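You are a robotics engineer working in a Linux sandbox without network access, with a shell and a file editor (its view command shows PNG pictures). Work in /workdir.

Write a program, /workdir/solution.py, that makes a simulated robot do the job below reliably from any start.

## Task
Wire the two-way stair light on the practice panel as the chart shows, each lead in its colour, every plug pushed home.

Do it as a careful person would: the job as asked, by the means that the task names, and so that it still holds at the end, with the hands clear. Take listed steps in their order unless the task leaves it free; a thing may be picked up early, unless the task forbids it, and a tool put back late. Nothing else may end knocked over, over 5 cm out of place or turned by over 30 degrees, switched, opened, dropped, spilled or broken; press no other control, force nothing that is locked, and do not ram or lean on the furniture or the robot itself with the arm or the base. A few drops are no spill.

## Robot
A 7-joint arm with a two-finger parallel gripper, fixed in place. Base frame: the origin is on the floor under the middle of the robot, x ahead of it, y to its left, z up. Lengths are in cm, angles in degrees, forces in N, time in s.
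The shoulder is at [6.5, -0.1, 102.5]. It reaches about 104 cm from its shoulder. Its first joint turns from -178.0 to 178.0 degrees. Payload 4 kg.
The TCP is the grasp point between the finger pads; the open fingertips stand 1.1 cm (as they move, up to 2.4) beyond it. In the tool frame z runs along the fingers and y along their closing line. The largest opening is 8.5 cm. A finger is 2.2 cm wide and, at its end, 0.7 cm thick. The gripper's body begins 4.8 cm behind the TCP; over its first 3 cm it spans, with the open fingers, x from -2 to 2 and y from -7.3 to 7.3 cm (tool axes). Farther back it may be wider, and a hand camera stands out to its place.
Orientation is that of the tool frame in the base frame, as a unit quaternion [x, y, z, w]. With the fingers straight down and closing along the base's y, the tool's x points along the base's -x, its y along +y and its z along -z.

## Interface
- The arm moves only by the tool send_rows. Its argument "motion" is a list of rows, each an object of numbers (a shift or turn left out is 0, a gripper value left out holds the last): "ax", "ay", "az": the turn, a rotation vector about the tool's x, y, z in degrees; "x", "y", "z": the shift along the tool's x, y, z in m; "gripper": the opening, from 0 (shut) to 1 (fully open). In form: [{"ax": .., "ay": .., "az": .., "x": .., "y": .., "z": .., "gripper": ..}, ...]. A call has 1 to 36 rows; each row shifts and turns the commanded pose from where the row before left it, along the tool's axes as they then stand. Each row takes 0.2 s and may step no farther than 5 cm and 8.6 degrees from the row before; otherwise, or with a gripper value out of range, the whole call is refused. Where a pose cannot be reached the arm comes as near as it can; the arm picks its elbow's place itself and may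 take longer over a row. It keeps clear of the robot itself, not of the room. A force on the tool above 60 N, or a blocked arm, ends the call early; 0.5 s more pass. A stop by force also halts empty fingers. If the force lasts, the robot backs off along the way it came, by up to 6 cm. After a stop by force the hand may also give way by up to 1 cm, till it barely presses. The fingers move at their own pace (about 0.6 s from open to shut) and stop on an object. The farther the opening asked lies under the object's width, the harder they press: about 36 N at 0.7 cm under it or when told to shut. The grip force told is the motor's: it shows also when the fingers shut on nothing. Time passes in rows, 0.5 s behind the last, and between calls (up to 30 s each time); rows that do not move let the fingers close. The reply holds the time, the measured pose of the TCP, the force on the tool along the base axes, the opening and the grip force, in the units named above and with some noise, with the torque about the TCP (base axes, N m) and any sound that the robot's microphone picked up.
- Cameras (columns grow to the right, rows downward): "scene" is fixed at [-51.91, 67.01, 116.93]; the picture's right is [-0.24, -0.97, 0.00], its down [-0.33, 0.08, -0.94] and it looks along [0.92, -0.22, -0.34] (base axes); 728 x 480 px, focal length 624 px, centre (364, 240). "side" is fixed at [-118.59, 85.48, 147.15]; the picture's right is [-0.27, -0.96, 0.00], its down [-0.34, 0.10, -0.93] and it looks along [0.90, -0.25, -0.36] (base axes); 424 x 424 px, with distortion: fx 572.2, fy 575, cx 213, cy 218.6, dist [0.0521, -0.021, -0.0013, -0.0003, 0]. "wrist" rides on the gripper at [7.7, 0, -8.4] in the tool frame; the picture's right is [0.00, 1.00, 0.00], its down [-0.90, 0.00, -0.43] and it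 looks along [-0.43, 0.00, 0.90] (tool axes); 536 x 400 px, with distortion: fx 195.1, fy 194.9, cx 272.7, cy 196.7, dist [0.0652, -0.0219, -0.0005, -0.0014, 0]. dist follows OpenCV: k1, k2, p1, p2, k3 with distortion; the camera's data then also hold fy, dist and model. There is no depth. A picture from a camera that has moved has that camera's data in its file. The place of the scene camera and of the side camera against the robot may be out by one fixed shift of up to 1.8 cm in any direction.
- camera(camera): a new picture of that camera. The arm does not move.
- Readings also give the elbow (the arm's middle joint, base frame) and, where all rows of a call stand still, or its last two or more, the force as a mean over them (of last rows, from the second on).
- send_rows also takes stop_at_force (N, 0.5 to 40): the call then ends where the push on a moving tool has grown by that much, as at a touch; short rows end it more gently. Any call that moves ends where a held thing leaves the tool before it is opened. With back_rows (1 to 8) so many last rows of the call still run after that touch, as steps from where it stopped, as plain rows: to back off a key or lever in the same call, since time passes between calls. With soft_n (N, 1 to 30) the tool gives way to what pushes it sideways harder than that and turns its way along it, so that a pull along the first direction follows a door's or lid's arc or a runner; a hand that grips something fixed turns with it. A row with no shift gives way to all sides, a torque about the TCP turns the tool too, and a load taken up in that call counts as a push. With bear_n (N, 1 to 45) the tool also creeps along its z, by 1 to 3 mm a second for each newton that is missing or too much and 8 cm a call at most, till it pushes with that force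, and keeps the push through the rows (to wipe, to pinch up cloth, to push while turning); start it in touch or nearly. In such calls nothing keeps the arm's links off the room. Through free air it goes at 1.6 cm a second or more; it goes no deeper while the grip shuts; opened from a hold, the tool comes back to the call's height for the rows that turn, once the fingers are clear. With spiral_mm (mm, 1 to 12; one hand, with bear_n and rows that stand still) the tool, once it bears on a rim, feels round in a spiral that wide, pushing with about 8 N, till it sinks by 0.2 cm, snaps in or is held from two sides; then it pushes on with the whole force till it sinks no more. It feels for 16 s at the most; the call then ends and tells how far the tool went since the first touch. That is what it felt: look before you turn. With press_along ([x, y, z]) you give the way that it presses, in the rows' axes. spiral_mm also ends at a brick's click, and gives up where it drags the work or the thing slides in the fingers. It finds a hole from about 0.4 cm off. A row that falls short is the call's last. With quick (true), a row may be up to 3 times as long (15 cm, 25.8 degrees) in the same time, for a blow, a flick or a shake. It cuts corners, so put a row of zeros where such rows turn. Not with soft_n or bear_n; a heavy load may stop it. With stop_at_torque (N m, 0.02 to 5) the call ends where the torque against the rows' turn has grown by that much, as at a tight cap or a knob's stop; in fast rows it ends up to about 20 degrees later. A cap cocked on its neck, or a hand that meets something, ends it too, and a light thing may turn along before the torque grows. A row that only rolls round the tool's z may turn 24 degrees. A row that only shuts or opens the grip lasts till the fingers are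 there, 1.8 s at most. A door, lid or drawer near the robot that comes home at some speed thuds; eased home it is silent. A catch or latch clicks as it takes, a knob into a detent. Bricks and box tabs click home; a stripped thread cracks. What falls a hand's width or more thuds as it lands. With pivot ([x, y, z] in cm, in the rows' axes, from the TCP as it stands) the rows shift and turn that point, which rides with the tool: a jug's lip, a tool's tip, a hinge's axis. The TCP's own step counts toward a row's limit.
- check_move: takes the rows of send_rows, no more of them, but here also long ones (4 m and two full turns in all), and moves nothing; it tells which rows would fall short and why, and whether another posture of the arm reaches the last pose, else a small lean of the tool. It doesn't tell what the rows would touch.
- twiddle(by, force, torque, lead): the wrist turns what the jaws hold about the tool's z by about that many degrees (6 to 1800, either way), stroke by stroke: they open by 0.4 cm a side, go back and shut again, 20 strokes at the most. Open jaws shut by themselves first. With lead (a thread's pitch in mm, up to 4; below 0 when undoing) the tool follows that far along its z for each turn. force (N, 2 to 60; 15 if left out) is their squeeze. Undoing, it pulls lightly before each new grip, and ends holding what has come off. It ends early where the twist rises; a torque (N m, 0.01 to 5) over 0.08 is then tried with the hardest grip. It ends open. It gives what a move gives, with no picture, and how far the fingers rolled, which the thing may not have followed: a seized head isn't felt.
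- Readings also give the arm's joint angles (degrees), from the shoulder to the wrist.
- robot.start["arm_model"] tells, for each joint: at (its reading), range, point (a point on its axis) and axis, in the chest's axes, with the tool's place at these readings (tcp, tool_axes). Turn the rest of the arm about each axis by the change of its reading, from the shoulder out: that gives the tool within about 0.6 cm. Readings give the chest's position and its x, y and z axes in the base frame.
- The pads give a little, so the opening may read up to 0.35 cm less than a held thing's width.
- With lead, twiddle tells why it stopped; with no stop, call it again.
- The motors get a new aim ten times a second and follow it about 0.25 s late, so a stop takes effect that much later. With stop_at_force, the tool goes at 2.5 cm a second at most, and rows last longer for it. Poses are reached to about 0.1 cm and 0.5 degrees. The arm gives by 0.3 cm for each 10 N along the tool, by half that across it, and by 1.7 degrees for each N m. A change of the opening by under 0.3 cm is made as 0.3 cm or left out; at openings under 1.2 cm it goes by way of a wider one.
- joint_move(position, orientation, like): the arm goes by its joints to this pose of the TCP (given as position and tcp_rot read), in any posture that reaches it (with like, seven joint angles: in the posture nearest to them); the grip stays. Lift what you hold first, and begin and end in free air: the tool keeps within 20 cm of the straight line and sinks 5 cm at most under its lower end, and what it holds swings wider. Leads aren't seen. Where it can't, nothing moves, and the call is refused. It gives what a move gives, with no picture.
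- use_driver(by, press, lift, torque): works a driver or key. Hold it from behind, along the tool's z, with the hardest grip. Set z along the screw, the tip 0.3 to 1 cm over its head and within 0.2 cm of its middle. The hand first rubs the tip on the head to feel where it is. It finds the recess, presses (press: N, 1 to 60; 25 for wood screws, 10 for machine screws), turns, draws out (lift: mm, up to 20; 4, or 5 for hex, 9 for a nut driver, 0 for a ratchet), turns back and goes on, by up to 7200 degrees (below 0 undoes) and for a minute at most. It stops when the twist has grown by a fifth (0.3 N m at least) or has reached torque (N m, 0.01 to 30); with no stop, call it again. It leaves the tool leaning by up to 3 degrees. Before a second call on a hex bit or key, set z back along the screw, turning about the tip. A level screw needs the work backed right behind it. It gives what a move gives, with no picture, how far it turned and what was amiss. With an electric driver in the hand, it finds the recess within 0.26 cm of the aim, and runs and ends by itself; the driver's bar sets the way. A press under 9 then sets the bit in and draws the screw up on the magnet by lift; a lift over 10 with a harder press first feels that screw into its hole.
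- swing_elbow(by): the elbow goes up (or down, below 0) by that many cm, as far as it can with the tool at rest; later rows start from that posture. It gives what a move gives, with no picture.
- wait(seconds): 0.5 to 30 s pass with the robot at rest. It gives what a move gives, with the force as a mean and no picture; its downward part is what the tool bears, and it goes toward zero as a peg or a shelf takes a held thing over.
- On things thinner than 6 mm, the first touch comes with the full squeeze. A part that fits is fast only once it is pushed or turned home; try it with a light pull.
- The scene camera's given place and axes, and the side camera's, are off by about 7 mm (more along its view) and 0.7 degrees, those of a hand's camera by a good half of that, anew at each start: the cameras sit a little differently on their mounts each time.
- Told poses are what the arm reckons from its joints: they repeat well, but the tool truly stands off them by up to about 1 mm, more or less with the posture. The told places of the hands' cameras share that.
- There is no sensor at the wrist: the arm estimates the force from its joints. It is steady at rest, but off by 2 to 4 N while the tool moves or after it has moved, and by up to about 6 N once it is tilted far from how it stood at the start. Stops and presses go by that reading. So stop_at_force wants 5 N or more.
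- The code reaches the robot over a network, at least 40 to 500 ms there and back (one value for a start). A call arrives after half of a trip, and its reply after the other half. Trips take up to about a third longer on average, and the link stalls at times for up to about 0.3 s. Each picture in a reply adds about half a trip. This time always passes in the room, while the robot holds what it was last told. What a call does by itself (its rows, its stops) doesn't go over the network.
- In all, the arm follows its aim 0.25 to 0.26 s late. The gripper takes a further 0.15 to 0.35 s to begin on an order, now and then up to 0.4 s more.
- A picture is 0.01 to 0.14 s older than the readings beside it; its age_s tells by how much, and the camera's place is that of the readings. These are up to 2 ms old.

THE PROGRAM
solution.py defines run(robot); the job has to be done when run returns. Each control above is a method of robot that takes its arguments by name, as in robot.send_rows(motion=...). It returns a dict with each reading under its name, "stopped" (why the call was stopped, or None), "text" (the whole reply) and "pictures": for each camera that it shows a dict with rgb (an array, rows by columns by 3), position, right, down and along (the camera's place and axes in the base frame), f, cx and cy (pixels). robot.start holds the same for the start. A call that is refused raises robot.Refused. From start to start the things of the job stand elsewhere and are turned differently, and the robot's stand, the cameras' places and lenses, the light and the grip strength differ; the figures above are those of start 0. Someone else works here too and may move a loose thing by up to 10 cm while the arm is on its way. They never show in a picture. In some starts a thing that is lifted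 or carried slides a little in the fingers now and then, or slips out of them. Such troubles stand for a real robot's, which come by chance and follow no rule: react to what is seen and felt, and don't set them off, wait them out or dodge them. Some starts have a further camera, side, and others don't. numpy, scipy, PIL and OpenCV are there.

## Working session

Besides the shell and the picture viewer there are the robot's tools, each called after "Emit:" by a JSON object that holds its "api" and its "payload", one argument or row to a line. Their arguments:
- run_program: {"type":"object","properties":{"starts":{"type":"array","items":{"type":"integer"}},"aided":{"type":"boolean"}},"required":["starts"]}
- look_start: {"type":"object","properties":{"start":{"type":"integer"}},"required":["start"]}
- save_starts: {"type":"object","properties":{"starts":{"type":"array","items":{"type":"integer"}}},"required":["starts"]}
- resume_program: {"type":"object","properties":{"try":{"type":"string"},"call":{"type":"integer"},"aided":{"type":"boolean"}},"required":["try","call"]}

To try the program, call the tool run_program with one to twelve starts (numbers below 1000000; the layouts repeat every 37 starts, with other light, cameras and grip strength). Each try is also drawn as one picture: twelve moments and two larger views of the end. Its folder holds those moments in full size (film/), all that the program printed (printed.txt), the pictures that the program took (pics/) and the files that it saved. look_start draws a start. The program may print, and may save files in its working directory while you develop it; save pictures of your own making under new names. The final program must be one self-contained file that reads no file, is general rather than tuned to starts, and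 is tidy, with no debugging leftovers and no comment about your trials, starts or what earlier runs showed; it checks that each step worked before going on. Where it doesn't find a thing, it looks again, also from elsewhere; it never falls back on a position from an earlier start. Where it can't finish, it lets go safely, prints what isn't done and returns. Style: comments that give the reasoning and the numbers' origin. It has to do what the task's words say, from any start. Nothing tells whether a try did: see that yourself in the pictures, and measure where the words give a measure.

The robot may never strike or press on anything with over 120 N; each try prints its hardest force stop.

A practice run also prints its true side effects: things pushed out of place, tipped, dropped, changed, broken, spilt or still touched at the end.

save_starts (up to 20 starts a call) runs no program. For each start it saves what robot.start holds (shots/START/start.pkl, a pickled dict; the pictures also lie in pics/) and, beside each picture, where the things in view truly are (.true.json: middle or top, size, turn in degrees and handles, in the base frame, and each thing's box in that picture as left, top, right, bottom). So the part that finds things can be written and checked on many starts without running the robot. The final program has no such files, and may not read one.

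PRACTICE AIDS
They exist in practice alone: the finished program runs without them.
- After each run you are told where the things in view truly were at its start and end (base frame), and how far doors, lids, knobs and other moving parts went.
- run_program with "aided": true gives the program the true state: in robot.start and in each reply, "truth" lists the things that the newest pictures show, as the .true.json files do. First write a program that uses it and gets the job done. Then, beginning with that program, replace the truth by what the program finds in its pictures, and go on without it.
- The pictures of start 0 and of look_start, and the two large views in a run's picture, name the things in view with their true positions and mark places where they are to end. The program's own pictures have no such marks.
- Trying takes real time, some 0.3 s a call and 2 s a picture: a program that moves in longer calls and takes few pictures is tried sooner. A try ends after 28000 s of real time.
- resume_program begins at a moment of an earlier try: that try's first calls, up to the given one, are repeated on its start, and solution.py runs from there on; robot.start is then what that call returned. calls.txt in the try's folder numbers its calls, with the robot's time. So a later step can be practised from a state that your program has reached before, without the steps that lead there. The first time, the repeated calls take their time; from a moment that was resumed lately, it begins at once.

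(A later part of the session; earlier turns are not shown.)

View /workdir/v/a.png

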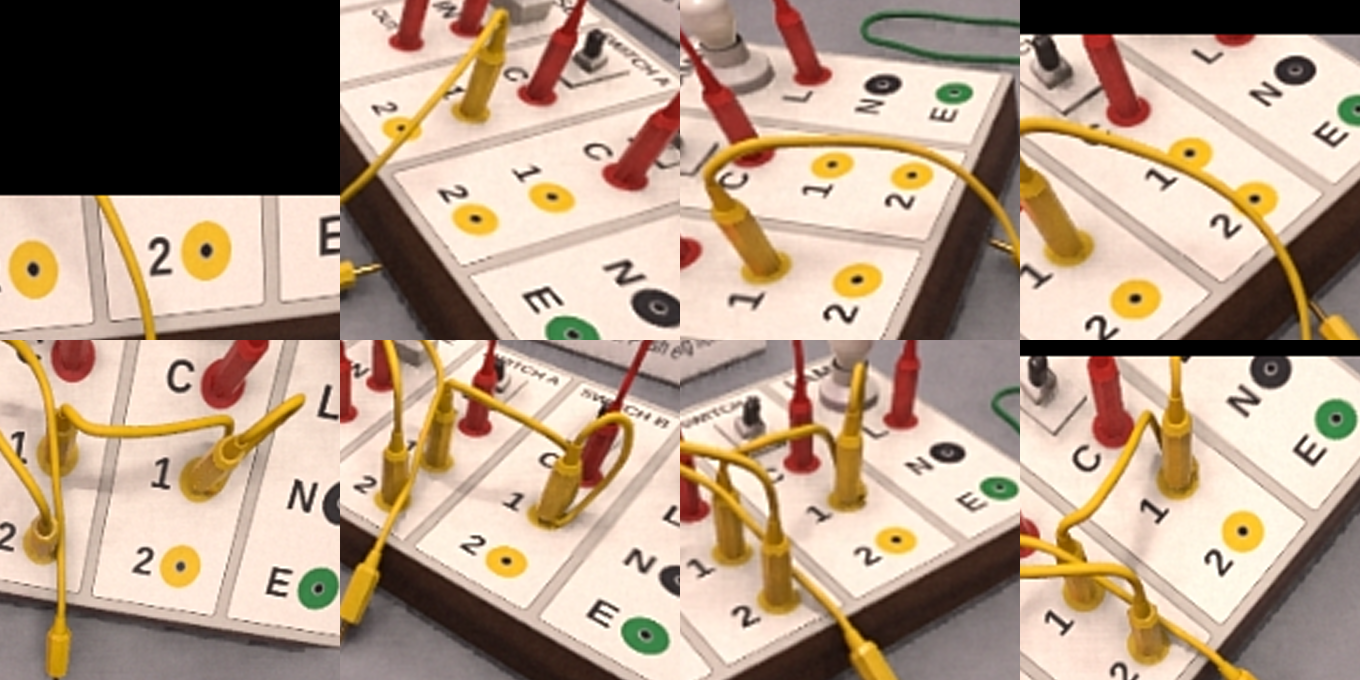

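```bash
cd /workdir; ls; wc -l dev/src/*.py; cat build.sh; cat lg.sh
```

```text
__pycache__
build.sh
dev
lg.sh
mo.py
mont.py
pics
runs
shots
solution.py
start0
v
  109 dev/src/10_head.py
  221 dev/src/20_arm.py
  199 dev/src/30_view.py
  319 dev/src/40_plugs.py
  323 dev/src/50_plan.py
  200 dev/src/60_job.py
  313 dev/src/70_wire.py
 1684 total
cd /workdir; cat dev/src/*.py dev/rec.py $1 > solution.py; python -m py_compile solution.py
#!/bin/bash
# lg.sh run from to [pattern to drop]
awk -v a=${2:-0} -v b=${3:-9999} '/^@/{n=substr($1,2)+0; if(n>=a&&n<=b)print} /^Trace|Error/{print}' /workdir/runs/$1/out.txt | grep -v "${4:-refit\|gripped}" | sed -E 's/ +/ /g; s/\[ /[/g; s/ \]/]/g; s/^(@[0-9]+) [0-9]+s/\1/; s/; the commanded.*//; s/the arm was stopped: stopped //; s/-0\. /0 /g; s/\. / /g; s/\.\]/]/g' | cut -c1-${W:-210}
```

```bash
cd /workdir; cat dev/src/10_head.py dev/src/20_arm.py dev/src/30_view.py
```

```text
"""Wire the two-way stair light on the practice panel.

Lengths are in cm, angles in degrees. Once the panel is found, everything is reckoned in the
panel's frame: origin in socket 1 of switch A, x to the right, y to the back, z up.
"""
import itertools
from collections import namedtuple

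import cv2
import numpy as np
from scipy.optimize import least_squares
from scipy.sparse.csgraph import dijkstra
from scipy.spatial import cKDTree
from scipy.spatial.transform import Rotation

UP = np.array([0.0, 0.0, 1.0])

# ---------------------------------------------------------------- the equipment
# All sizes were measured in calibrated pictures of the hand camera.
# Sockets: (column, row, colour); columns are 7.4 apart, rows 4.2.
SOCKETS = {
    "supply L": (0, 0, "red"), "fuse IN": (1, 0, "red"), "switch A C": (2, 0, "red"),
    "switch B C": (3, 0, "red"), "lamp L": (4, 0, "red"),
    "supply N": (0, 1, "black"), "fuse OUT": (1, 1, "red"), "switch A 1": (2, 1, "yellow"),
    "switch B 1": (3, 1, "yellow"), "lamp N": (4, 1, "black"),
    "supply E": (0, 2, "green"), "switch A 2": (2, 2, "yellow"),
    "switch B 2": (3, 2, "yellow"), "lamp E": (4, 2, "green"),
}
STEPS = np.array([(column - 2, 1 - row, 0) for column, row, _ in SOCKETS.values()], float)
GRID = STEPS * [7.4, 4.2, 0]
GRID_COLOURS = np.array([colour for _, _, colour in SOCKETS.values()])
PLACE = dict(zip(SOCKETS, GRID))
COLOURS = ("red", "yellow", "green", "black")
DISC = 1.05                                   # radius of a socket's coloured disc
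TABLE = -4.0                                  # the panel is 4 high
PANEL = np.array([[-19.3, -6.95, TABLE], [17.4, 12.8, 0.0]])
# The panel is screwed to the middle of a bench 120 wide, with a wall at its right end.
BENCH_FRONT, WALL = -21.0, 60.0
# Fuse, two toggles and lamp, as spheres (x, y, z, radius).
FITTINGS = np.array([
    [-9.6, 8.4, 0.3, 1.5], [-7.2, 8.4, 0.3, 1.5], [-1.0, 8.1, 1.0, 1.3], [6.4, 8.1, 1.0, 1.3],
    [13.8, 8.2, -0.6, 2.2], [13.8, 8.2, 2.0, 1.3], [13.8, 8.2, 3.8, 1.5]])
# The chart is an A3 sheet that leans back; its drawing repeats the socket grid a little larger.
CHART_SIZE, CHART_LEAN = (42.2, 30.1), 30.5
CHART_DOTS = STEPS[:, :2] * [8.02, 4.68] + [1.0, 10.8]

# A plug along its axis, from its middle: pin tip, front and rear of the body, end of the sleeve.
TIP, FRONT, REAR, SLEEVE = 2.8, 1.2, -1.8, -2.8
BODY_R, CORD_R = 0.71, 0.2                    # the body is a hexagon, 1.3 across its flats
LYING = 0.67                                  # height of a lying plug's axis

OPEN = 2.8        # working opening: 0.7 of room beside a plug, and clear of its twin 4 away
FINGER_END, FINGER_HALF = 2.4, 1.1            # nearly shut fingers, from the robot's data


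def unit(v):
    return v / np.linalg.norm(v, axis=-1, keepdims=True)


def level(heading):
    """The horizontal direction with this heading."""
    return np.array([np.cos(np.radians(heading)), np.sin(np.radians(heading)), 0.0])


def heading_of(v):
    return np.degrees(np.arctan2(v[1], v[0]))


def wrap(angle):
    return (angle + 180) % 360 - 180


def turn(axes, angles):
    return Rotation.from_euler(axes, angles, degrees=True).as_matrix()


def angle_between(a, b):
    return np.degrees(np.arccos(np.clip(np.sum(a * b, -1), -1, 1)))


def hand_boxes(opening):
    """The hand as boxes (low and high corner) in the tool frame, from its outline in pictures."""
    h = opening / 2
    paired = [(1.1, h, h + 0.7, 1.4, FINGER_END), (1.1, h, h + 1.35, -1.8, 1.4),
              (1.4, h, h + 3.1, -3.3, -1.8), (1.95, h - 0.2, h + 4.0, -5.0, -3.3)]
    boxes = [[(-x, y0, z0), (x, y1, z1)] for x, a, b, z0, z1 in paired
             for y0, y1 in ((a, b), (-b, -a))]
    boxes += [[(-1.95, -6.5, -8.6), (1.95, 6.5, -5.0)],        # knuckles
              [(-1.4, -4.3, -10.5), (1.4, 4.3, -8.6)],         # palm
              [(-5.5, -1.7, -12.4), (-3.0, 1.7, -8.5)],        # connector
              [(-3.8, -3.8, -24.0), (3.8, 3.8, -10.4)],        # motor and flange
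              [(3.7, -1.3, -13.0), (9.9, 1.3, -8.5)],          # hand camera
              [(3.5, -4.8, -17.0), (7.9, 4.8, -14.0)],         # the arm's own camera
              [(-5.5, -5.5, -35.5), (5.5, 5.5, -24.0)]]        # wrist
    return np.array(boxes)


def box_corners(boxes):
    pick = np.array(list(itertools.product((0, 1), repeat=3)))
    return boxes[:, pick, np.arange(3)]


def box_distance(points, low, high):
    """Signed distance of points from a box."""
    beyond = np.maximum(low - points, points - high)
    outside = np.maximum(beyond, 0)
    return np.sqrt(np.sum(outside * outside, -1)) + np.minimum(beyond.max(-1), 0)


# ---------------------------------------------------------------- the arm
Pose = namedtuple("Pose", "p R")
DOWN = np.diag([1.0, -1.0, -1.0])             # fingers down, camera toward heading 0
CAMERA = np.array([7.7, 0.0, -8.4])           # in the tool frame
# Shoulder, link lengths and joint ranges, from the robot's arm model.
SHOULDER = np.array([6.0, 0.0, 102.5])
UPPER_ARM, FOREARM, HAND = 42.1, 31.45, 30.95
LIMITS = np.array([175.0, 126.0, 175.0, 145.0, 175.0, 117.0, 175.0])


class Trouble(Exception):
    """A step did not come out as planned."""


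def orient(angles):
    """Tool axes from heading (of the camera's side), roll, and lean (toward the camera's side)."""
    return turn("ZXY", np.asarray(angles, float) * [1, 1, -1]) @ DOWN


def angles_of(R):
    return Rotation.from_matrix(R @ DOWN).as_euler("ZXY", degrees=True) * [1, 1, -1]


def postures(p, R):
    """Best joint angles for tool poses (base frame) and their margin to the joints' ends.

    The joints' small offsets are left out, which costs a degree or two; the robot's own
    check_move has the last word.
    """
    swing = np.radians(np.arange(-60, 61, 15))[:, None, None]
    reach = p - HAND * R[..., 2] - SHOULDER
    length = np.linalg.norm(reach, axis=-1, keepdims=True)
    along = reach / length
    over = unit(UP - along * along[:, 2:] + 1e-9)
    near = (UPPER_ARM ** 2 - FOREARM ** 2 + length ** 2) / (2 * length)
    out = np.sqrt(np.maximum(UPPER_ARM ** 2 - near ** 2, 1e-4))
    elbow = near * along + out * (np.cos(swing) * over + np.sin(swing) * np.cross(along, over))
    upper, fore = unit(elbow), unit(reach - elbow)
    hinge = unit(np.cross(upper, fore))
    q1 = np.arctan2(upper[..., 1], upper[..., 0])
    side = np.stack([-np.sin(q1), np.cos(q1), 0 * q1], -1)

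    def about(a, b, axis):
        return np.arctan2(np.sum(np.cross(a, b) * axis, -1), np.sum(a * b, -1))

    options = []
    for flip in (1, -1):
        wrist = flip * unit(np.cross(fore, R[..., 2]) + 1e-9)
        options.append(np.degrees(np.stack([
            q1, np.arccos(upper[..., 2]), -about(side, hinge, upper), about(upper, fore, hinge),
            -about(hinge, wrist, fore), about(fore, R[..., 2], wrist),
            -about(wrist, -R[..., 1], R[..., 2])], -1)))
    q = np.concatenate(options)
    margin = np.minimum((LIMITS - abs(q)).min(-1), q[..., 3] - 10)
    margin = np.where(np.tile(elbow[..., 2], (2, 1)) > -2, margin, -90)
    comfort = np.minimum(margin, 20) - 3 * abs(np.tile(swing[:, 0], (2, 1))) - 0.02 * abs(q[..., 4])
    best = comfort.argmax(0), np.arange(len(p))
    return q[best], margin[best]


def nearest(poses, pose):
    """The index of the pose that is most like this one."""
    return int(np.argmin([np.linalg.norm(other.p - pose.p) + np.linalg.norm(other.R - pose.R)
                          for other in poses]))


class Arm:
    """Moves the tool in the work frame. Every move is reckoned from the pose last measured."""

    def __init__(self, robot):
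        self.robot = robot
        self.origin, self.axes = np.zeros(3), np.eye(3)
        self.reading = robot.start
        self.heard = ""
        self.reset_heading()

    def set_frame(self, origin, heading):
        self.origin, self.axes = origin, turn("Z", heading)
        self.reset_heading()

    def to_base(self, p, R):
        return self.origin + p @ self.axes.T, self.axes @ R

    @property
    def pose(self):
        R = Rotation.from_quat(self.reading["tcp_rot"]).as_matrix()
        return Pose((self.reading["position"] - self.origin) @ self.axes, self.axes.T @ R)

    @property
    def force(self):
        return self.reading["contact_force"] @ self.axes

    @property
    def opening(self):
        return self.reading["grip_width"]

    @property
    def shoulder(self):
        return (SHOULDER - self.origin) @ self.axes

    def reset_heading(self):
        self.heading = self.unwound(angles_of(self.pose.R)[0], self.pose.p)

    def unwound(self, heading, p):
        """The last joint's two ends meet where the camera faces the robot: count from opposite."""
        outward = heading_of(p - self.shoulder)
        return outward + wrap(heading - outward)

    def margin(self, p, R):
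        """How far (degrees) the joints stay from their ends at these poses."""
        return postures(*self.to_base(np.reshape(p, (-1, 3)), np.reshape(R, (-1, 3, 3))))[1]

    def route(self, waypoints, pivot=np.zeros(3), step=3.5, start=None):
        """Poses, a row apart, that take the point `pivot` of the tool straight through waypoints."""
        here = self.pose if start is None else start
        a = angles_of(here.R)
        a[0] = (self.heading + wrap(a[0] - self.heading) if start is None
                else self.unwound(a[0], here.p))
        at, poses = here.p + here.R @ pivot, []
        for p, R in waypoints:
            b, to = angles_of(R), p + R @ pivot
            small_turn = a[0] + wrap(b[0] - a[0])
            b[0] = small_turn if abs(small_turn - a[0]) < 20 else self.unwound(b[0], p)
            turning = np.hypot(abs(b[0] - a[0]) + abs(b[1] - a[1]), b[2] - a[2])
            swept = np.linalg.norm(to - at) + np.radians(turning) * np.linalg.norm(pivot)
            n = int(np.ceil(max(swept / step, turning / 7.5, 1e-6)))
            share = np.arange(1, n + 1)[:, None] / n
            poses += [Pose(q - S @ pivot, S)
                      for q, S in zip(at + share * (to - at), orient(a + share * (b - a)))]
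            a, at = b, to
        return poses

    def rows(self, poses):
        rows = []
        for a, b in zip([self.pose] + poses, poses):
            shift = a.R.T @ (b.p - a.p) / 100
            spin = Rotation.from_matrix(a.R.T @ b.R).as_rotvec(degrees=True)
            rows.append(dict(zip(("x", "y", "z", "ax", "ay", "az"), map(float, (*shift, *spin)))))
        return rows

    def can_follow(self, poses):
        stride = -(-len(poses) // 35)
        rows = self.rows(poses[stride - 1:-1:stride] + poses[-1:])
        try:
            return "would fall short" not in self.robot.check_move(motion=rows)
        except self.robot.Refused:
            return False

    def note(self, reply):
        self.reading = reply
        self.heard += "".join(line for line in reply["text"].splitlines() if "heard" in line)

    def follow(self, poses, **options):
        """Run through poses; tell why the robot stopped early, if it did."""
        for first in range(0, len(poses), 36):
            part = poses[first:first + 36]
            self.note(self.robot.send_rows(motion=self.rows(part), **options))
            last = nearest(part, self.pose)
            for pose in part[:last] + [self.pose]:
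                self.heading += wrap(angles_of(pose.R)[0] - self.heading)
            if self.reading["stopped"]:
                return self.reading["stopped"]
            if np.linalg.norm(self.pose.p - part[-1].p) > 0.8:
                return "it fell short"
        return None

    def move(self, waypoints, pivot=np.zeros(3), step=3.5):
        stopped = self.follow(self.route(waypoints, pivot, step))
        if stopped:
            raise Trouble("the arm was stopped: " + stopped)

    def shifted(self, shift):
        return Pose(self.pose.p + shift, self.pose.R)

    def lean(self, shift):
        """Shift the arm's aim slowly; against something firm that changes only the force."""
        self.follow(self.route([self.shifted(shift)], step=0.2))

    def grip(self, opening):
        self.note(self.robot.send_rows(motion=[{"gripper": opening / 8.5}]))

    def bear(self, force, spiral):
        """Press straight down, feeling round in a spiral of so many mm for a hole."""
        self.note(self.robot.send_rows(motion=[{}] * 10, bear_n=force, spiral_mm=spiral,
                                       press_along=(-UP @ self.pose.R).tolist()))

    def lift_elbow(self):
        """Left to itself the elbow droops sideways, toward the room and the joints' ends."""
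        p, R = self.to_base(*self.pose)
        reach = p - HAND * R[:, 2] - SHOULDER
        arm = self.reading["elbow"] - SHOULDER
        along = unit(reach) * (arm @ unit(reach))
        highest = along[2] + np.linalg.norm(arm - along) * np.linalg.norm(unit(reach)[:2])
        if highest - arm[2] > 5:
            self.note(self.robot.swing_elbow(by=float(min(highest - arm[2] - 1, 25))))

    @property
    def wound_up(self):
        joints = self.reading["joint angles"]
        return joints[1] < 0 or abs(joints[2]) > 110 or abs(joints[4]) > 150

    def change_posture(self, pose):
        """Go by the joints to a pose in free air, into the posture with most room to move on."""
        p, R = self.to_base(*pose)
        like = postures(p[None], R[None])[0][0]
        try:
            self.note(self.robot.joint_move(
                position=p.tolist(), orientation=Rotation.from_matrix(R).as_quat().tolist(),
                like=like.tolist()))
        except self.robot.Refused:
            return False
        self.reset_heading()
        return not self.reading["stopped"]

    def looking(self, target, heading, elevation, distance):
        """The pose whose camera sees target a little above the fingers in its picture."""
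        R = orient([heading, 0, 100 - elevation])
        back = UP * np.sin(np.radians(elevation)) - level(heading) * np.cos(np.radians(elevation))
        return Pose(target + distance * back - R @ CAMERA, R)


# ---------------------------------------------------------------- pictures
class View:
    """One picture with its camera."""

    def __init__(self, picture, tool=None, opening=OPEN):
        self.rgb = picture["rgb"]
        self.focal = np.array([picture["f"], picture.get("fy", picture["f"])])
        self.centre = np.array([picture["cx"], picture["cy"]])
        self.dist = np.array(picture.get("dist", np.zeros(5)), float)
        axes = np.stack([picture["right"], picture["down"], picture["along"]], 1)
        self.told = Pose(np.array(picture["position"], float), Rotation.from_matrix(axes).as_matrix())
        self.p, self.R = self.told
        self.tool, self.opening = tool, opening

    def place(self, mount, origin, axes):
        """Put the camera in the work frame, with its mount's error (shift, turn) taken out."""
        p, R = self.told
        self.p = (p + R @ mount[:3] - origin) @ axes
        self.R = axes.T @ R @ Rotation.from_rotvec(mount[3:], degrees=True).as_matrix()
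        return self

    def project(self, points):
        local = (points - self.p) @ self.R
        depth = np.maximum(local[..., 2], 1e-3)
        x, y = local[..., 0] / depth, local[..., 1] / depth
        k1, k2, p1, p2, _ = self.dist
        r2 = np.minimum(x * x + y * y, 3.2)    # the lens formula folds back beyond the corners
        gain = 1 + r2 * (k1 + k2 * r2)
        xy = np.clip(x * y, -2, 2)
        u = x * gain + 2 * p1 * xy + p2 * (r2 + 2 * np.minimum(x * x, r2))
        v = y * gain + 2 * p2 * xy + p1 * (r2 + 2 * np.minimum(y * y, r2))
        return np.stack([u, v], -1) * self.focal + self.centre

    def rays(self, pixels):
        flat = cv2.undistortPoints(((pixels - self.centre) / self.focal).reshape(-1, 1, 2),
                                   np.eye(3), self.dist).reshape(-1, 2)
        return unit(np.c_[flat, np.ones(len(flat))]) @ self.R.T

    def sample(self, image, points, outside=0.0):
        """The image's values where points show."""
        uv = np.clip(self.project(points), -9, 9999).astype(np.float32).reshape(-1, 2)
        padded = np.pad(uv, ((0, -len(uv) % 1024), (0, 0))).reshape(-1, 1024, 2)
        values = cv2.remap(image, padded, None, cv2.INTER_LINEAR, borderValue=outside)
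        return values.reshape(-1, *image.shape[2:])[:len(uv)].reshape(
            points.shape[:-1] + image.shape[2:])


def coloured_spots(view):
    """Middles and colours of the compact red, yellow and green spots in a picture."""
    image = cv2.GaussianBlur(view.rgb.astype(np.float32), (0, 0), 0.7)
    light = image.sum(2)
    white = np.median(image[light >= np.percentile(light, 97)], 0)
    r, g, b = (image / white).transpose(2, 0, 1)
    masks = {"red": (r - np.maximum(g, b) > 0.25 * r + 0.05) & (g - b < 0.4 * (r - b)),
             "yellow": (g - b > 0.22 * g + 0.04) & (r > 0.9 * g) & (g - b > 0.4 * (r - b)),
             "green": g - np.maximum(r, b) > 0.12 * g + 0.02}
    pixels, colours = [], []
    for colour, mask in masks.items():
        mask = cv2.morphologyEx(mask.astype(np.uint8), cv2.MORPH_CLOSE, np.ones((3, 3)))
        _, _, stats, middles = cv2.connectedComponentsWithStats(mask)
        for (_, _, width, height, area), middle in zip(stats[1:], middles[1:]):
            if 6 <= area < 900 and area > 0.4 * width * height:
                pixels.append(middle)
                colours.append(colour)
    return np.array(pixels).reshape(-1, 2), np.array(colours)


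Match = namedtuple("Match", "score origin heading sockets pixels")
FOUND = 7         # a match counts from this many of the 12 coloured sockets on


def match_panel(view):
    """Find the socket grid in one picture (base frame).

    Seen on any level plane under the camera the grid keeps its shape, and its scale tells the
    panel's height. The chart's copy of it leans, so it is distorted and does not match.
    """
    best = Match(0, None, None, None, None)
    pixels, colours = coloured_spots(view)
    if len(pixels) < 6:
        return best
    rays = view.rays(pixels)
    below = rays[:, 2] < -0.1
    pixels, colours, rays = pixels[below], colours[below], rays[below]
    spots = (rays[:, 0] + 1j * rays[:, 1]) / -rays[:, 2]
    grid = GRID[:, 0] + 1j * GRID[:, 1]
    same = GRID_COLOURS[:, None] == colours
    for a, b in itertools.combinations(range(len(grid)), 2):
        i, j = np.nonzero(same[a][:, None] & same[b] & ~np.eye(len(spots), dtype=bool))
        if abs(grid[a] - grid[b]) < 8 or not len(i):
            continue
        scale = (grid[b] - grid[a]) / (spots[j] - spots[i])
        seen = grid[a] + scale[:, None] * (spots - spots[i][:, None])
        miss = np.where(same, abs(seen[:, None] - grid[:, None]), 9)
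        at_table_height = abs(view.p[2] - abs(scale) - 80) < 35
        scores = np.exp(-(miss.min(2) / 0.7) ** 2).sum(1) * at_table_height
        k = scores.argmax()
        if scores[k] > best.score:
            offset = (spots[i[k]] - grid[a] / scale[k]) * abs(scale[k])
            found = miss[k].min(1) < 0.7
            best = Match(scores[k], view.p + [offset.real, offset.imag, -abs(scale[k])],
                         -np.degrees(np.angle(scale[k])), np.nonzero(found)[0],
                         pixels[miss[k].argmin(1)[found]])
    return best


def disc_middles(view):
    """Indices and exact pixels of the sockets whose discs show whole, from their rims."""
    darkest = cv2.GaussianBlur(view.rgb.min(2).astype(np.float32), (0, 0), 0.6)
    spokes = np.array([level(a) for a in np.arange(0, 360, 10)])
    radii = np.linspace(0.55, 1.55, 34)
    model = np.c_[np.ones(len(spokes)), spokes[:, :2]]
    indices, middles = [], []
    for index, middle in enumerate(GRID.copy()):
        for _ in range(3):
            values = view.sample(darkest, middle + spokes[:, None] * radii[:, None])
            rise = np.gradient(values, axis=1)
            near = abs(np.arange(len(radii)) - rise.argmax(1)[:, None]) < 7
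            weight = np.maximum(rise - rise.max(1, keepdims=True) / 2, 0) * near + 1e-9
            rim = weight @ radii / weight.sum(1)
            trust = np.ones(len(spokes))
            for _ in range(5):
                fit = np.linalg.lstsq(model * trust[:, None], rim * trust, rcond=None)[0]
                miss = abs(model @ fit - rim)
                trust = 1 / (1 + (miss / 0.05) ** 2)
            middle[:2] += np.clip(fit[1:], -0.4, 0.4)
        contrast = np.median(values[:, -6] - values[:, 3]) / (np.median(values[:, -6]) + 1)
        if abs(fit[0] - DISC) < 0.08 and np.mean(miss < 0.06) > 0.75 and contrast > 0.3:
            indices.append(index)
            middles.append(middle)
    return np.array(indices, int), view.project(np.array(middles).reshape(-1, 3))


def calibrate(views, origin, heading):
    """Fit the hand camera's mount error and the panel's place to the sockets in all views.

    Gives None if too few views show them, or if they disagree by over half a pixel.
    """
    def settle(x):
        for view in views:
            view.place(x[:6], x[6:9], turn("Z", x[9]))

    def misses(x, seen):
        settle(x)
        # The mount is told to be off by some 4 mm and 0.4 degrees.
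        return np.concatenate([(view.project(GRID[which]) - pixels).ravel()
                               for view, (which, pixels) in zip(views, seen) if len(which)]
                              + [x[:6] * 0.3])

    matches = [match_panel(view.place(np.zeros(6), np.zeros(3), np.eye(3))) for view in views]
    seen = [(m.sockets, m.pixels) if m.score >= FOUND else ([], []) for m in matches]
    x = np.r_[np.zeros(6), origin, heading]
    for _ in range(3):
        if sum(len(which) > 5 for which, _ in seen) < 3:
            return None
        x = least_squares(misses, x, args=(seen,), loss="soft_l1", f_scale=0.4).x
        error = np.median(abs(misses(x, seen)))
        seen = [disc_middles(view) for view in views]
    return (x[:6], x[6:9], x[9]) if error < 0.5 else None


def chart_pose(x, y, heading):
    """The middle of the chart's foot, and its axes: to the right, up the sheet, out of it."""
    return Pose(np.array([x, y, TABLE]), turn("ZX", [heading, 90 - CHART_LEAN]))


def find_chart(views):
    """Slide and turn the chart behind the panel till its coloured dots fall on their colours."""
    places = np.mgrid[-24:24:0.7, 8:36:0.7].reshape(2, -1).T
    feet = np.c_[places, np.full(len(places), TABLE)]
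    headings = np.arange(-36, 37, 2)
    scores = np.zeros((len(headings), len(places)))
    for view in views:
        r, g, b = cv2.GaussianBlur(view.rgb.astype(np.float32), (0, 0), 1.5).transpose(2, 0, 1)
        for colour, tint in (("red", r - g), ("yellow", g - b), ("green", 2 * (g - r))):
            tint = np.clip(tint / (r + g + b + 30), 0, 0.15)
            dots = CHART_DOTS[GRID_COLOURS == colour]
            for score, heading in zip(scores, headings):
                offsets = dots @ chart_pose(0, 0, heading).R[:, :2].T
                score += view.sample(tint, feet + offsets[:, None]).sum(0)
    i, j = np.unravel_index(scores.argmax(), scores.shape)
    return chart_pose(*places[j], headings[i])


def chart_distance(chart, points):
    """Distance from the chart, taken as solid behind its sheet to cover its prop."""
    half, height = CHART_SIZE[0] / 2, CHART_SIZE[1]
    return box_distance((points - chart.p) @ chart.R, [-half, -8, -14], [half, height, 0])


def solid_distance(points):
    """Distance from the table and the panel."""
    return np.minimum(points[..., 2] - TABLE, box_distance(points, *PANEL))


def fitting_distance(points):
    return np.min(np.linalg.norm(points[..., None, :] - FITTINGS[:, :3], axis=-1) - FITTINGS[:, 3], -1)
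```

```bash
cd /workdir; cat dev/src/70_wire.py
```

```text
# ---------------------------------------------------------------- the job
# The chart's connections, from the back row to the front: the hand comes from the front, so it
# never has to reach over a finished lead.
CONNECTIONS = [("fuse IN", "supply L"), ("switch B C", "lamp L"), ("switch A C", "fuse OUT"),
               ("switch A 1", "switch B 1"), ("switch A 2", "switch B 2"),
               ("supply N", "lamp N"), ("lamp E", "supply E")]
# Where (y) to set a short lead's second plug down, between the panel and the bench's edge.
LANDINGS = (-12.0, -14.5, -10.0)


class Lead:
    """What is known of the lead that is being wired."""

    def __init__(self, sockets):
        self.sockets, self.colour = sockets, SOCKETS[sockets[0]][2]
        self.short = cord_length(self.colour) == SHORT
        self.place = None                     # where the plug to be taken next should be
        self.standing = None                  # the socket that it stands in without being home
        self.others = []                      # the plugs of other leads of its colour
        self.attempts = 0
        self.landings = itertools.cycle(LANDINGS)


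class Job(Scout):
    def __init__(self, robot):
        super().__init__(robot)
        self.mishaps = []                     # poses where something went wrong
        self.leads = [Lead(sockets) for sockets in CONNECTIONS]
        self.popped = False

    @property
    def planner(self):
        return Planner(self.arm, self.room, self.mishaps)

    # ------------------------------------------------------------ handling a plug
    def approach(self, plans):
        """Go to the stand-off of the first plan that the arm can follow to its end."""
        for plan in itertools.islice(plans, 6):
            start = grasp_pose(plan.grasp)
            held = in_hand(plan.grasp.plug, start)
            onward = [start] + self.arm.route(plan.waypoints, tip_of(held), start=start)
            log("plan", plan)
            if self.travel(backed_off(start), onward):
                return plan
        return None

    def take(self, grasp, sights):
        """Look once more, close the fingers on the plug, and tell how it sits in them."""
        arm, plug = self.arm, grasp.plug
        close = self.placed(self.picture())
        depth, known = close.depth_in(plug.colour, along_plug(plug, np.linspace(-1.2, 0.6, 5)))
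        if known.sum() > 1 and np.median(depth[known]) < 0.1:
            raise Trouble("the plug has been moved")
        if not socket_of(plug):
            outline = Outline(sights + [close], plug.colour, plug.p)
            plug = Plug(plug.colour, *outline.settle(plug.p, plug.axis), plug.quality)
            log("refit", plug.p - grasp.plug.p, angle_between(plug.axis, grasp.plug.axis))
        pose = grasp_pose(grasp._replace(plug=plug))
        arm.move([backed_off(pose, 1.5)], step=2.5)
        arm.follow(arm.route([pose], step=0.5), stop_at_force=10)
        arm.grip(0)
        log("gripped", arm.opening, arm.pose.p - pose.p)
        if not 1.0 < arm.opening < 1.6:
            raise Trouble("the fingers did not close on the plug alone")
        return in_hand(plug, arm.pose)

    def depth_of(self, held):
        """How far the held plug's tip is below the panel's top."""
        return -(self.arm.pose.p + self.arm.pose.R @ tip_of(held))[2]

    def find_hole(self, held, socket):
        """Lower the pin into the socket; if it meets the rim, feel round for the hole.

        The fingers centre the plug, so if it has slid, then toward the hand or away from it.
        """
        arm, R = self.arm, self.arm.pose.R
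        for offset in (0, 0, 0.7, -0.7, 1.3, -1.3):
            spot = PLACE[socket] + offset * level(angles_of(R)[0])
            if self.depth_of(held) > -0.4:
                arm.move([arm.shifted((self.depth_of(held) + 0.7) * UP),
                          holding(held, spot + 0.7 * UP, R)])
            arm.follow(arm.route([holding(held, spot - 0.9 * UP, R)], step=0.15), stop_at_force=8)
            log("lowered", self.depth_of(held), arm.force)
            if self.depth_of(held) < 0.7:
                arm.bear(10, 7)
                log("spiral", arm.pose.p + arm.pose.R @ tip_of(held) - PLACE[socket], arm.reading["stopped"])
            if self.depth_of(held) > 0.45:
                return
        raise Trouble("the pin does not find the hole")

    def push_home(self, held, idle_force):
        """Press straight down, harder each time, until the plug snaps in.

        Arm and pads together give 0.04 cm per newton along the tool and 0.06 across it. The
        sideways force is kept at nothing, because it would jam the pin.
        """
        arm = self.arm
        start = arm.pose
        give = 0.06 * np.eye(3) - 0.02 * np.outer(start.R[:, 2], start.R[:, 2])
        aim = start.p
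        for force in (14, 21, 27, 33, 39, 45, 50, 50):
            # Home is 1.6 deep; well past that, the fingers are sliding down the plug.
            if "snap" in arm.heard or self.depth_of(held) > 1.85:
                break
            shift = give @ (arm.force - idle_force - force * UP)
            arm.lean(shift)
            log("pushed", arm.force - idle_force, self.depth_of(held), arm.heard)
            if arm.reading["stopped"]:
                return
            aim = aim + shift
        arm.lean(arm.pose.p - aim)

    def carry_out(self, plan, sights):
        """Take the plug where the plan says. If that fails on the way, put it back."""
        arm, socket, waypoints = self.arm, plan.socket, plan.waypoints
        held = self.take(plan.grasp, sights)
        if socket is not None:
            # Stand the plug upright over the socket as it truly sits in the fingers.
            R = orient([angles_of(waypoints[-1].R)[0], 0, angle_between(held.axis, UP)])
            waypoints = waypoints[:-2] + [holding(held, PLACE[socket] + z * UP, R)
                                          for z in (2.0, 0.7)]
        route = [arm.shifted(0.3 * UP)] + arm.route(waypoints, tip_of(held), 2.5)
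        try:
            self.carry(route[1:])
            if socket is not None:
                idle_force = arm.force
                self.find_hole(held, socket)
                self.push_home(held, idle_force)
        except Trouble:
            self.mishaps.append(arm.pose)
            if arm.opening > 1.0 and "left the tool" not in (arm.reading["stopped"] or ""):
                arm.follow(arm.route(route[nearest(route, arm.pose)::-1]))
            raise
        return held

    def carry(self, route):
        stopped = self.arm.follow(route)
        if stopped or self.arm.opening < 1.0:
            raise Trouble(f"the plug did not arrive: {stopped or 'it slipped out'}")

    def let_go(self):
        self.arm.grip(OPEN)
        self.arm.follow(self.arm.route([backed_off(self.arm.pose)], step=2.0))

    # ------------------------------------------------------------ wiring a lead
    def free(self, lead):
        return [socket for socket in lead.sockets if socket not in self.seated]

    def anchor(self, lead):
        """The lead's plug that is home already, if there is one."""
        return next((seated_plug(s) for s in lead.sockets if s in self.seated), None)

    def handiest(self, lead):
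        """Where the best loose plug to begin the lead with was last seen."""
        planner, middle = self.planner, np.mean([PLACE[socket] for socket in lead.sockets], 0)

        def bother(plug):
            grasps = planner.grasps(plug, (56, 72)) or [
                grasp._replace(cost=grasp.cost + 2) for grasp in planner.grasps(plug, (90, 120))]
            return ((grasps[0].cost if grasps else 15) + np.linalg.norm(plug.p - middle) / 4
                    + 25 * max(0.8 - plug.quality, 0))

        plugs = self.loose[lead.colour]
        return min(plugs, key=bother).p if plugs else None

    def far_end(self, lead, plugs, fussy):
        """Which of the plugs hangs on the cord that comes out of the lead's seated plug.

        Those that lie as they did before the lead was lifted belong to other leads. Among the
        rest it is the one with an unbroken way along the cord.
        """
        length, sleeve = cord_length(lead.colour), along_plug(self.anchor(lead), SLEEVE)
        plugs = [plug for plug in plugs
                 if np.linalg.norm(along_plug(plug, SLEEVE) - sleeve) < length + 1
                 and not any(np.linalg.norm(plug.p - old.p) < 1.0 and plug.axis @ old.axis > 0.9
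                             for old in lead.others)]
        if not plugs:
            return []
        ends = [along_plug(plug, SLEEVE) for plug in plugs]
        gaps = np.maximum(ways_along(self.cords[lead.colour], sleeve, ends) - length, 0)
        log("gaps", gaps)
        best = np.argmin(gaps / 4 - [40 * min(plug.quality, 0.85) for plug in plugs])
        return [] if fussy and lead.others and gaps[best] > 25 else [plugs[best]]

    def seek(self, lead):
        """Look for the lead's next plug where it should be, then all round; give the sights too.

        The first round passes over doubtful plugs: shadows can look like black ones.
        """
        anchor = self.anchor(lead)
        places = [self.handiest(lead) if lead.place is None else lead.place]
        if anchor is not None:
            places += [anchor.p + [x, y, 0] for x, y in ((0, -9), (-9, 2), (9, 2))]
        places = [place for place in places + TABLE_AREAS if place is not None]
        for count, place in enumerate(2 * places):
            fussy = count < len(places)
            for _ in range(3):
                sights, plugs = self.survey(lead.colour, place, 5 * ((lead.attempts + count) % 3 - 1))
                log("found", self.free(lead), place, plugs)
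                for socket in self.free(lead):
                    plug = standing_plug(socket)
                    if socket in map(socket_of, plugs) or (
                            socket == lead.standing and not missing(sights, plug)):
                        return sights, [plug]
                plugs = [plug for plug in plugs if plug.quality > 0.7 or not fussy]
                if anchor is not None:
                    plugs = self.far_end(lead, plugs, fussy)
                close = [plug for plug in plugs if np.linalg.norm(plug.p - place) < 12]
                if close:
                    return sights, close
                if not plugs:
                    break
                place = max(plugs, key=lambda plug: plug.quality).p
        lead.attempts += 4
        raise Trouble(f"no {lead.colour} plug is to be seen")

    def choose(self, lead, plugs):
        """Settle on a plan for one of the plugs and go to its stand-off."""
        anchor, standing = self.anchor(lead), socket_of(plugs[0])
        if standing in lead.sockets:
            return self.approach(self.planner.plans(plugs, [standing], anchor, None))
        landing = next(lead.landings) if lead.short and anchor is None else None
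        plan = (self.approach(self.planner.plans(plugs, self.free(lead), anchor, landing))
                or self.approach(self.planner.moves(plugs, anchor)))
        if plan is None and anchor is not None:
            # The loose end lies where the fingers cannot get at it: begin the lead anew.
            self.seated.remove(socket_of(anchor))
            plan = self.approach(self.planner.plans([anchor], lead.sockets, None, next(lead.landings)))
            if plan is None:
                self.seated.append(socket_of(anchor))
        return plan

    def set_apart(self, lead, taken):
        """Before a lead is first lifted, note the plugs of its colour that are not on it."""
        plugs = [plug for plug in self.loose[lead.colour]
                 if plug.quality > 0.7 and np.linalg.norm(plug.p - taken.p) > 1]
        if plugs:
            ways = ways_along(self.cords[lead.colour], along_plug(taken, SLEEVE),
                              [along_plug(plug, SLEEVE) for plug in plugs])
            # A gap in the cord as seen leaves the nearest plug as the likeliest.
            doubts = np.minimum(ways, 40) / 4 + [np.linalg.norm(plug.p - taken.p) for plug in plugs]
            if doubts.min() < 22:
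                del plugs[doubts.argmin()]
        waiting = sum(len(self.free(other)) for other in self.leads
                      if other.colour == lead.colour and other is not lead)
        lead.others = sorted(plugs, key=lambda plug: -plug.quality)[:waiting]

    def advance(self, lead):
        """Bring one plug of the lead into its socket, or else to a better place."""
        arm = self.arm
        sights, plugs = self.seek(lead)
        lead.place, lead.standing = plugs[0].p, None
        plan = self.choose(lead, plugs)
        if plan is None:
            raise Trouble("there is no way to take the plug")
        taken, stood_in = plan.grasp.plug, socket_of(plan.grasp.plug)
        if self.anchor(lead) is None and not stood_in:
            self.set_apart(lead, taken)
        self.loose[lead.colour] = list(lead.others)
        self.heed_pops()
        try:
            held = self.carry_out(plan, sights)
            lead.place = arm.pose.p + arm.pose.R @ held.p
            if plan.socket is not None and "snap" not in arm.heard:
                lead.standing = plan.socket
                raise Trouble("the plug did not snap home")
        except Trouble:
            self.mishaps.append(arm.pose)
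            lead.place = arm.pose.p * [1, 1, 0]
            raise
        finally:
            if stood_in:
                arm.heard = arm.heard.replace("pop", "", 1)
            self.let_go()
        if plan.socket is not None:
            self.seated.append(plan.socket)
            lead.place = PLACE[plan.socket] * [0.8, 0, 0] + [0, -7, -1] if lead.short else taken.p

    def heed_pops(self):
        """Forget what has been heard, but for a pop: that is a seated plug coming out."""
        self.popped |= "pop" in self.arm.heard
        self.arm.heard = ""

    def wire(self):
        """Work on the first unfinished lead, until a last look shows every plug in its socket."""
        checked = False
        while True:
            self.heed_pops()
            lead = next((lead for lead in self.leads if self.free(lead)), None)
            if self.popped or (lead is None and not checked):
                self.inspect()
                self.popped, checked = False, True
                continue
            if lead is None or lead.attempts >= 16:
                return
            lead.attempts, checked = lead.attempts + 1, False
            try:
                self.advance(lead)
            except (Trouble, self.robot.Refused) as trouble:
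                log("trouble", trouble)
                print(" to ".join(lead.sockets) + ":", trouble)


def run(robot):
    job = Job(robot)
    try:
        job.map_bench()
        job.wire()
        job.unwind(np.zeros(3))
    except (Trouble, robot.Refused) as trouble:
        print(trouble)
    empty = [socket for socket in SOCKETS if socket not in job.seated]
    print("Not wired: " + ", ".join(empty) if empty else "All 14 plugs are home.")
```

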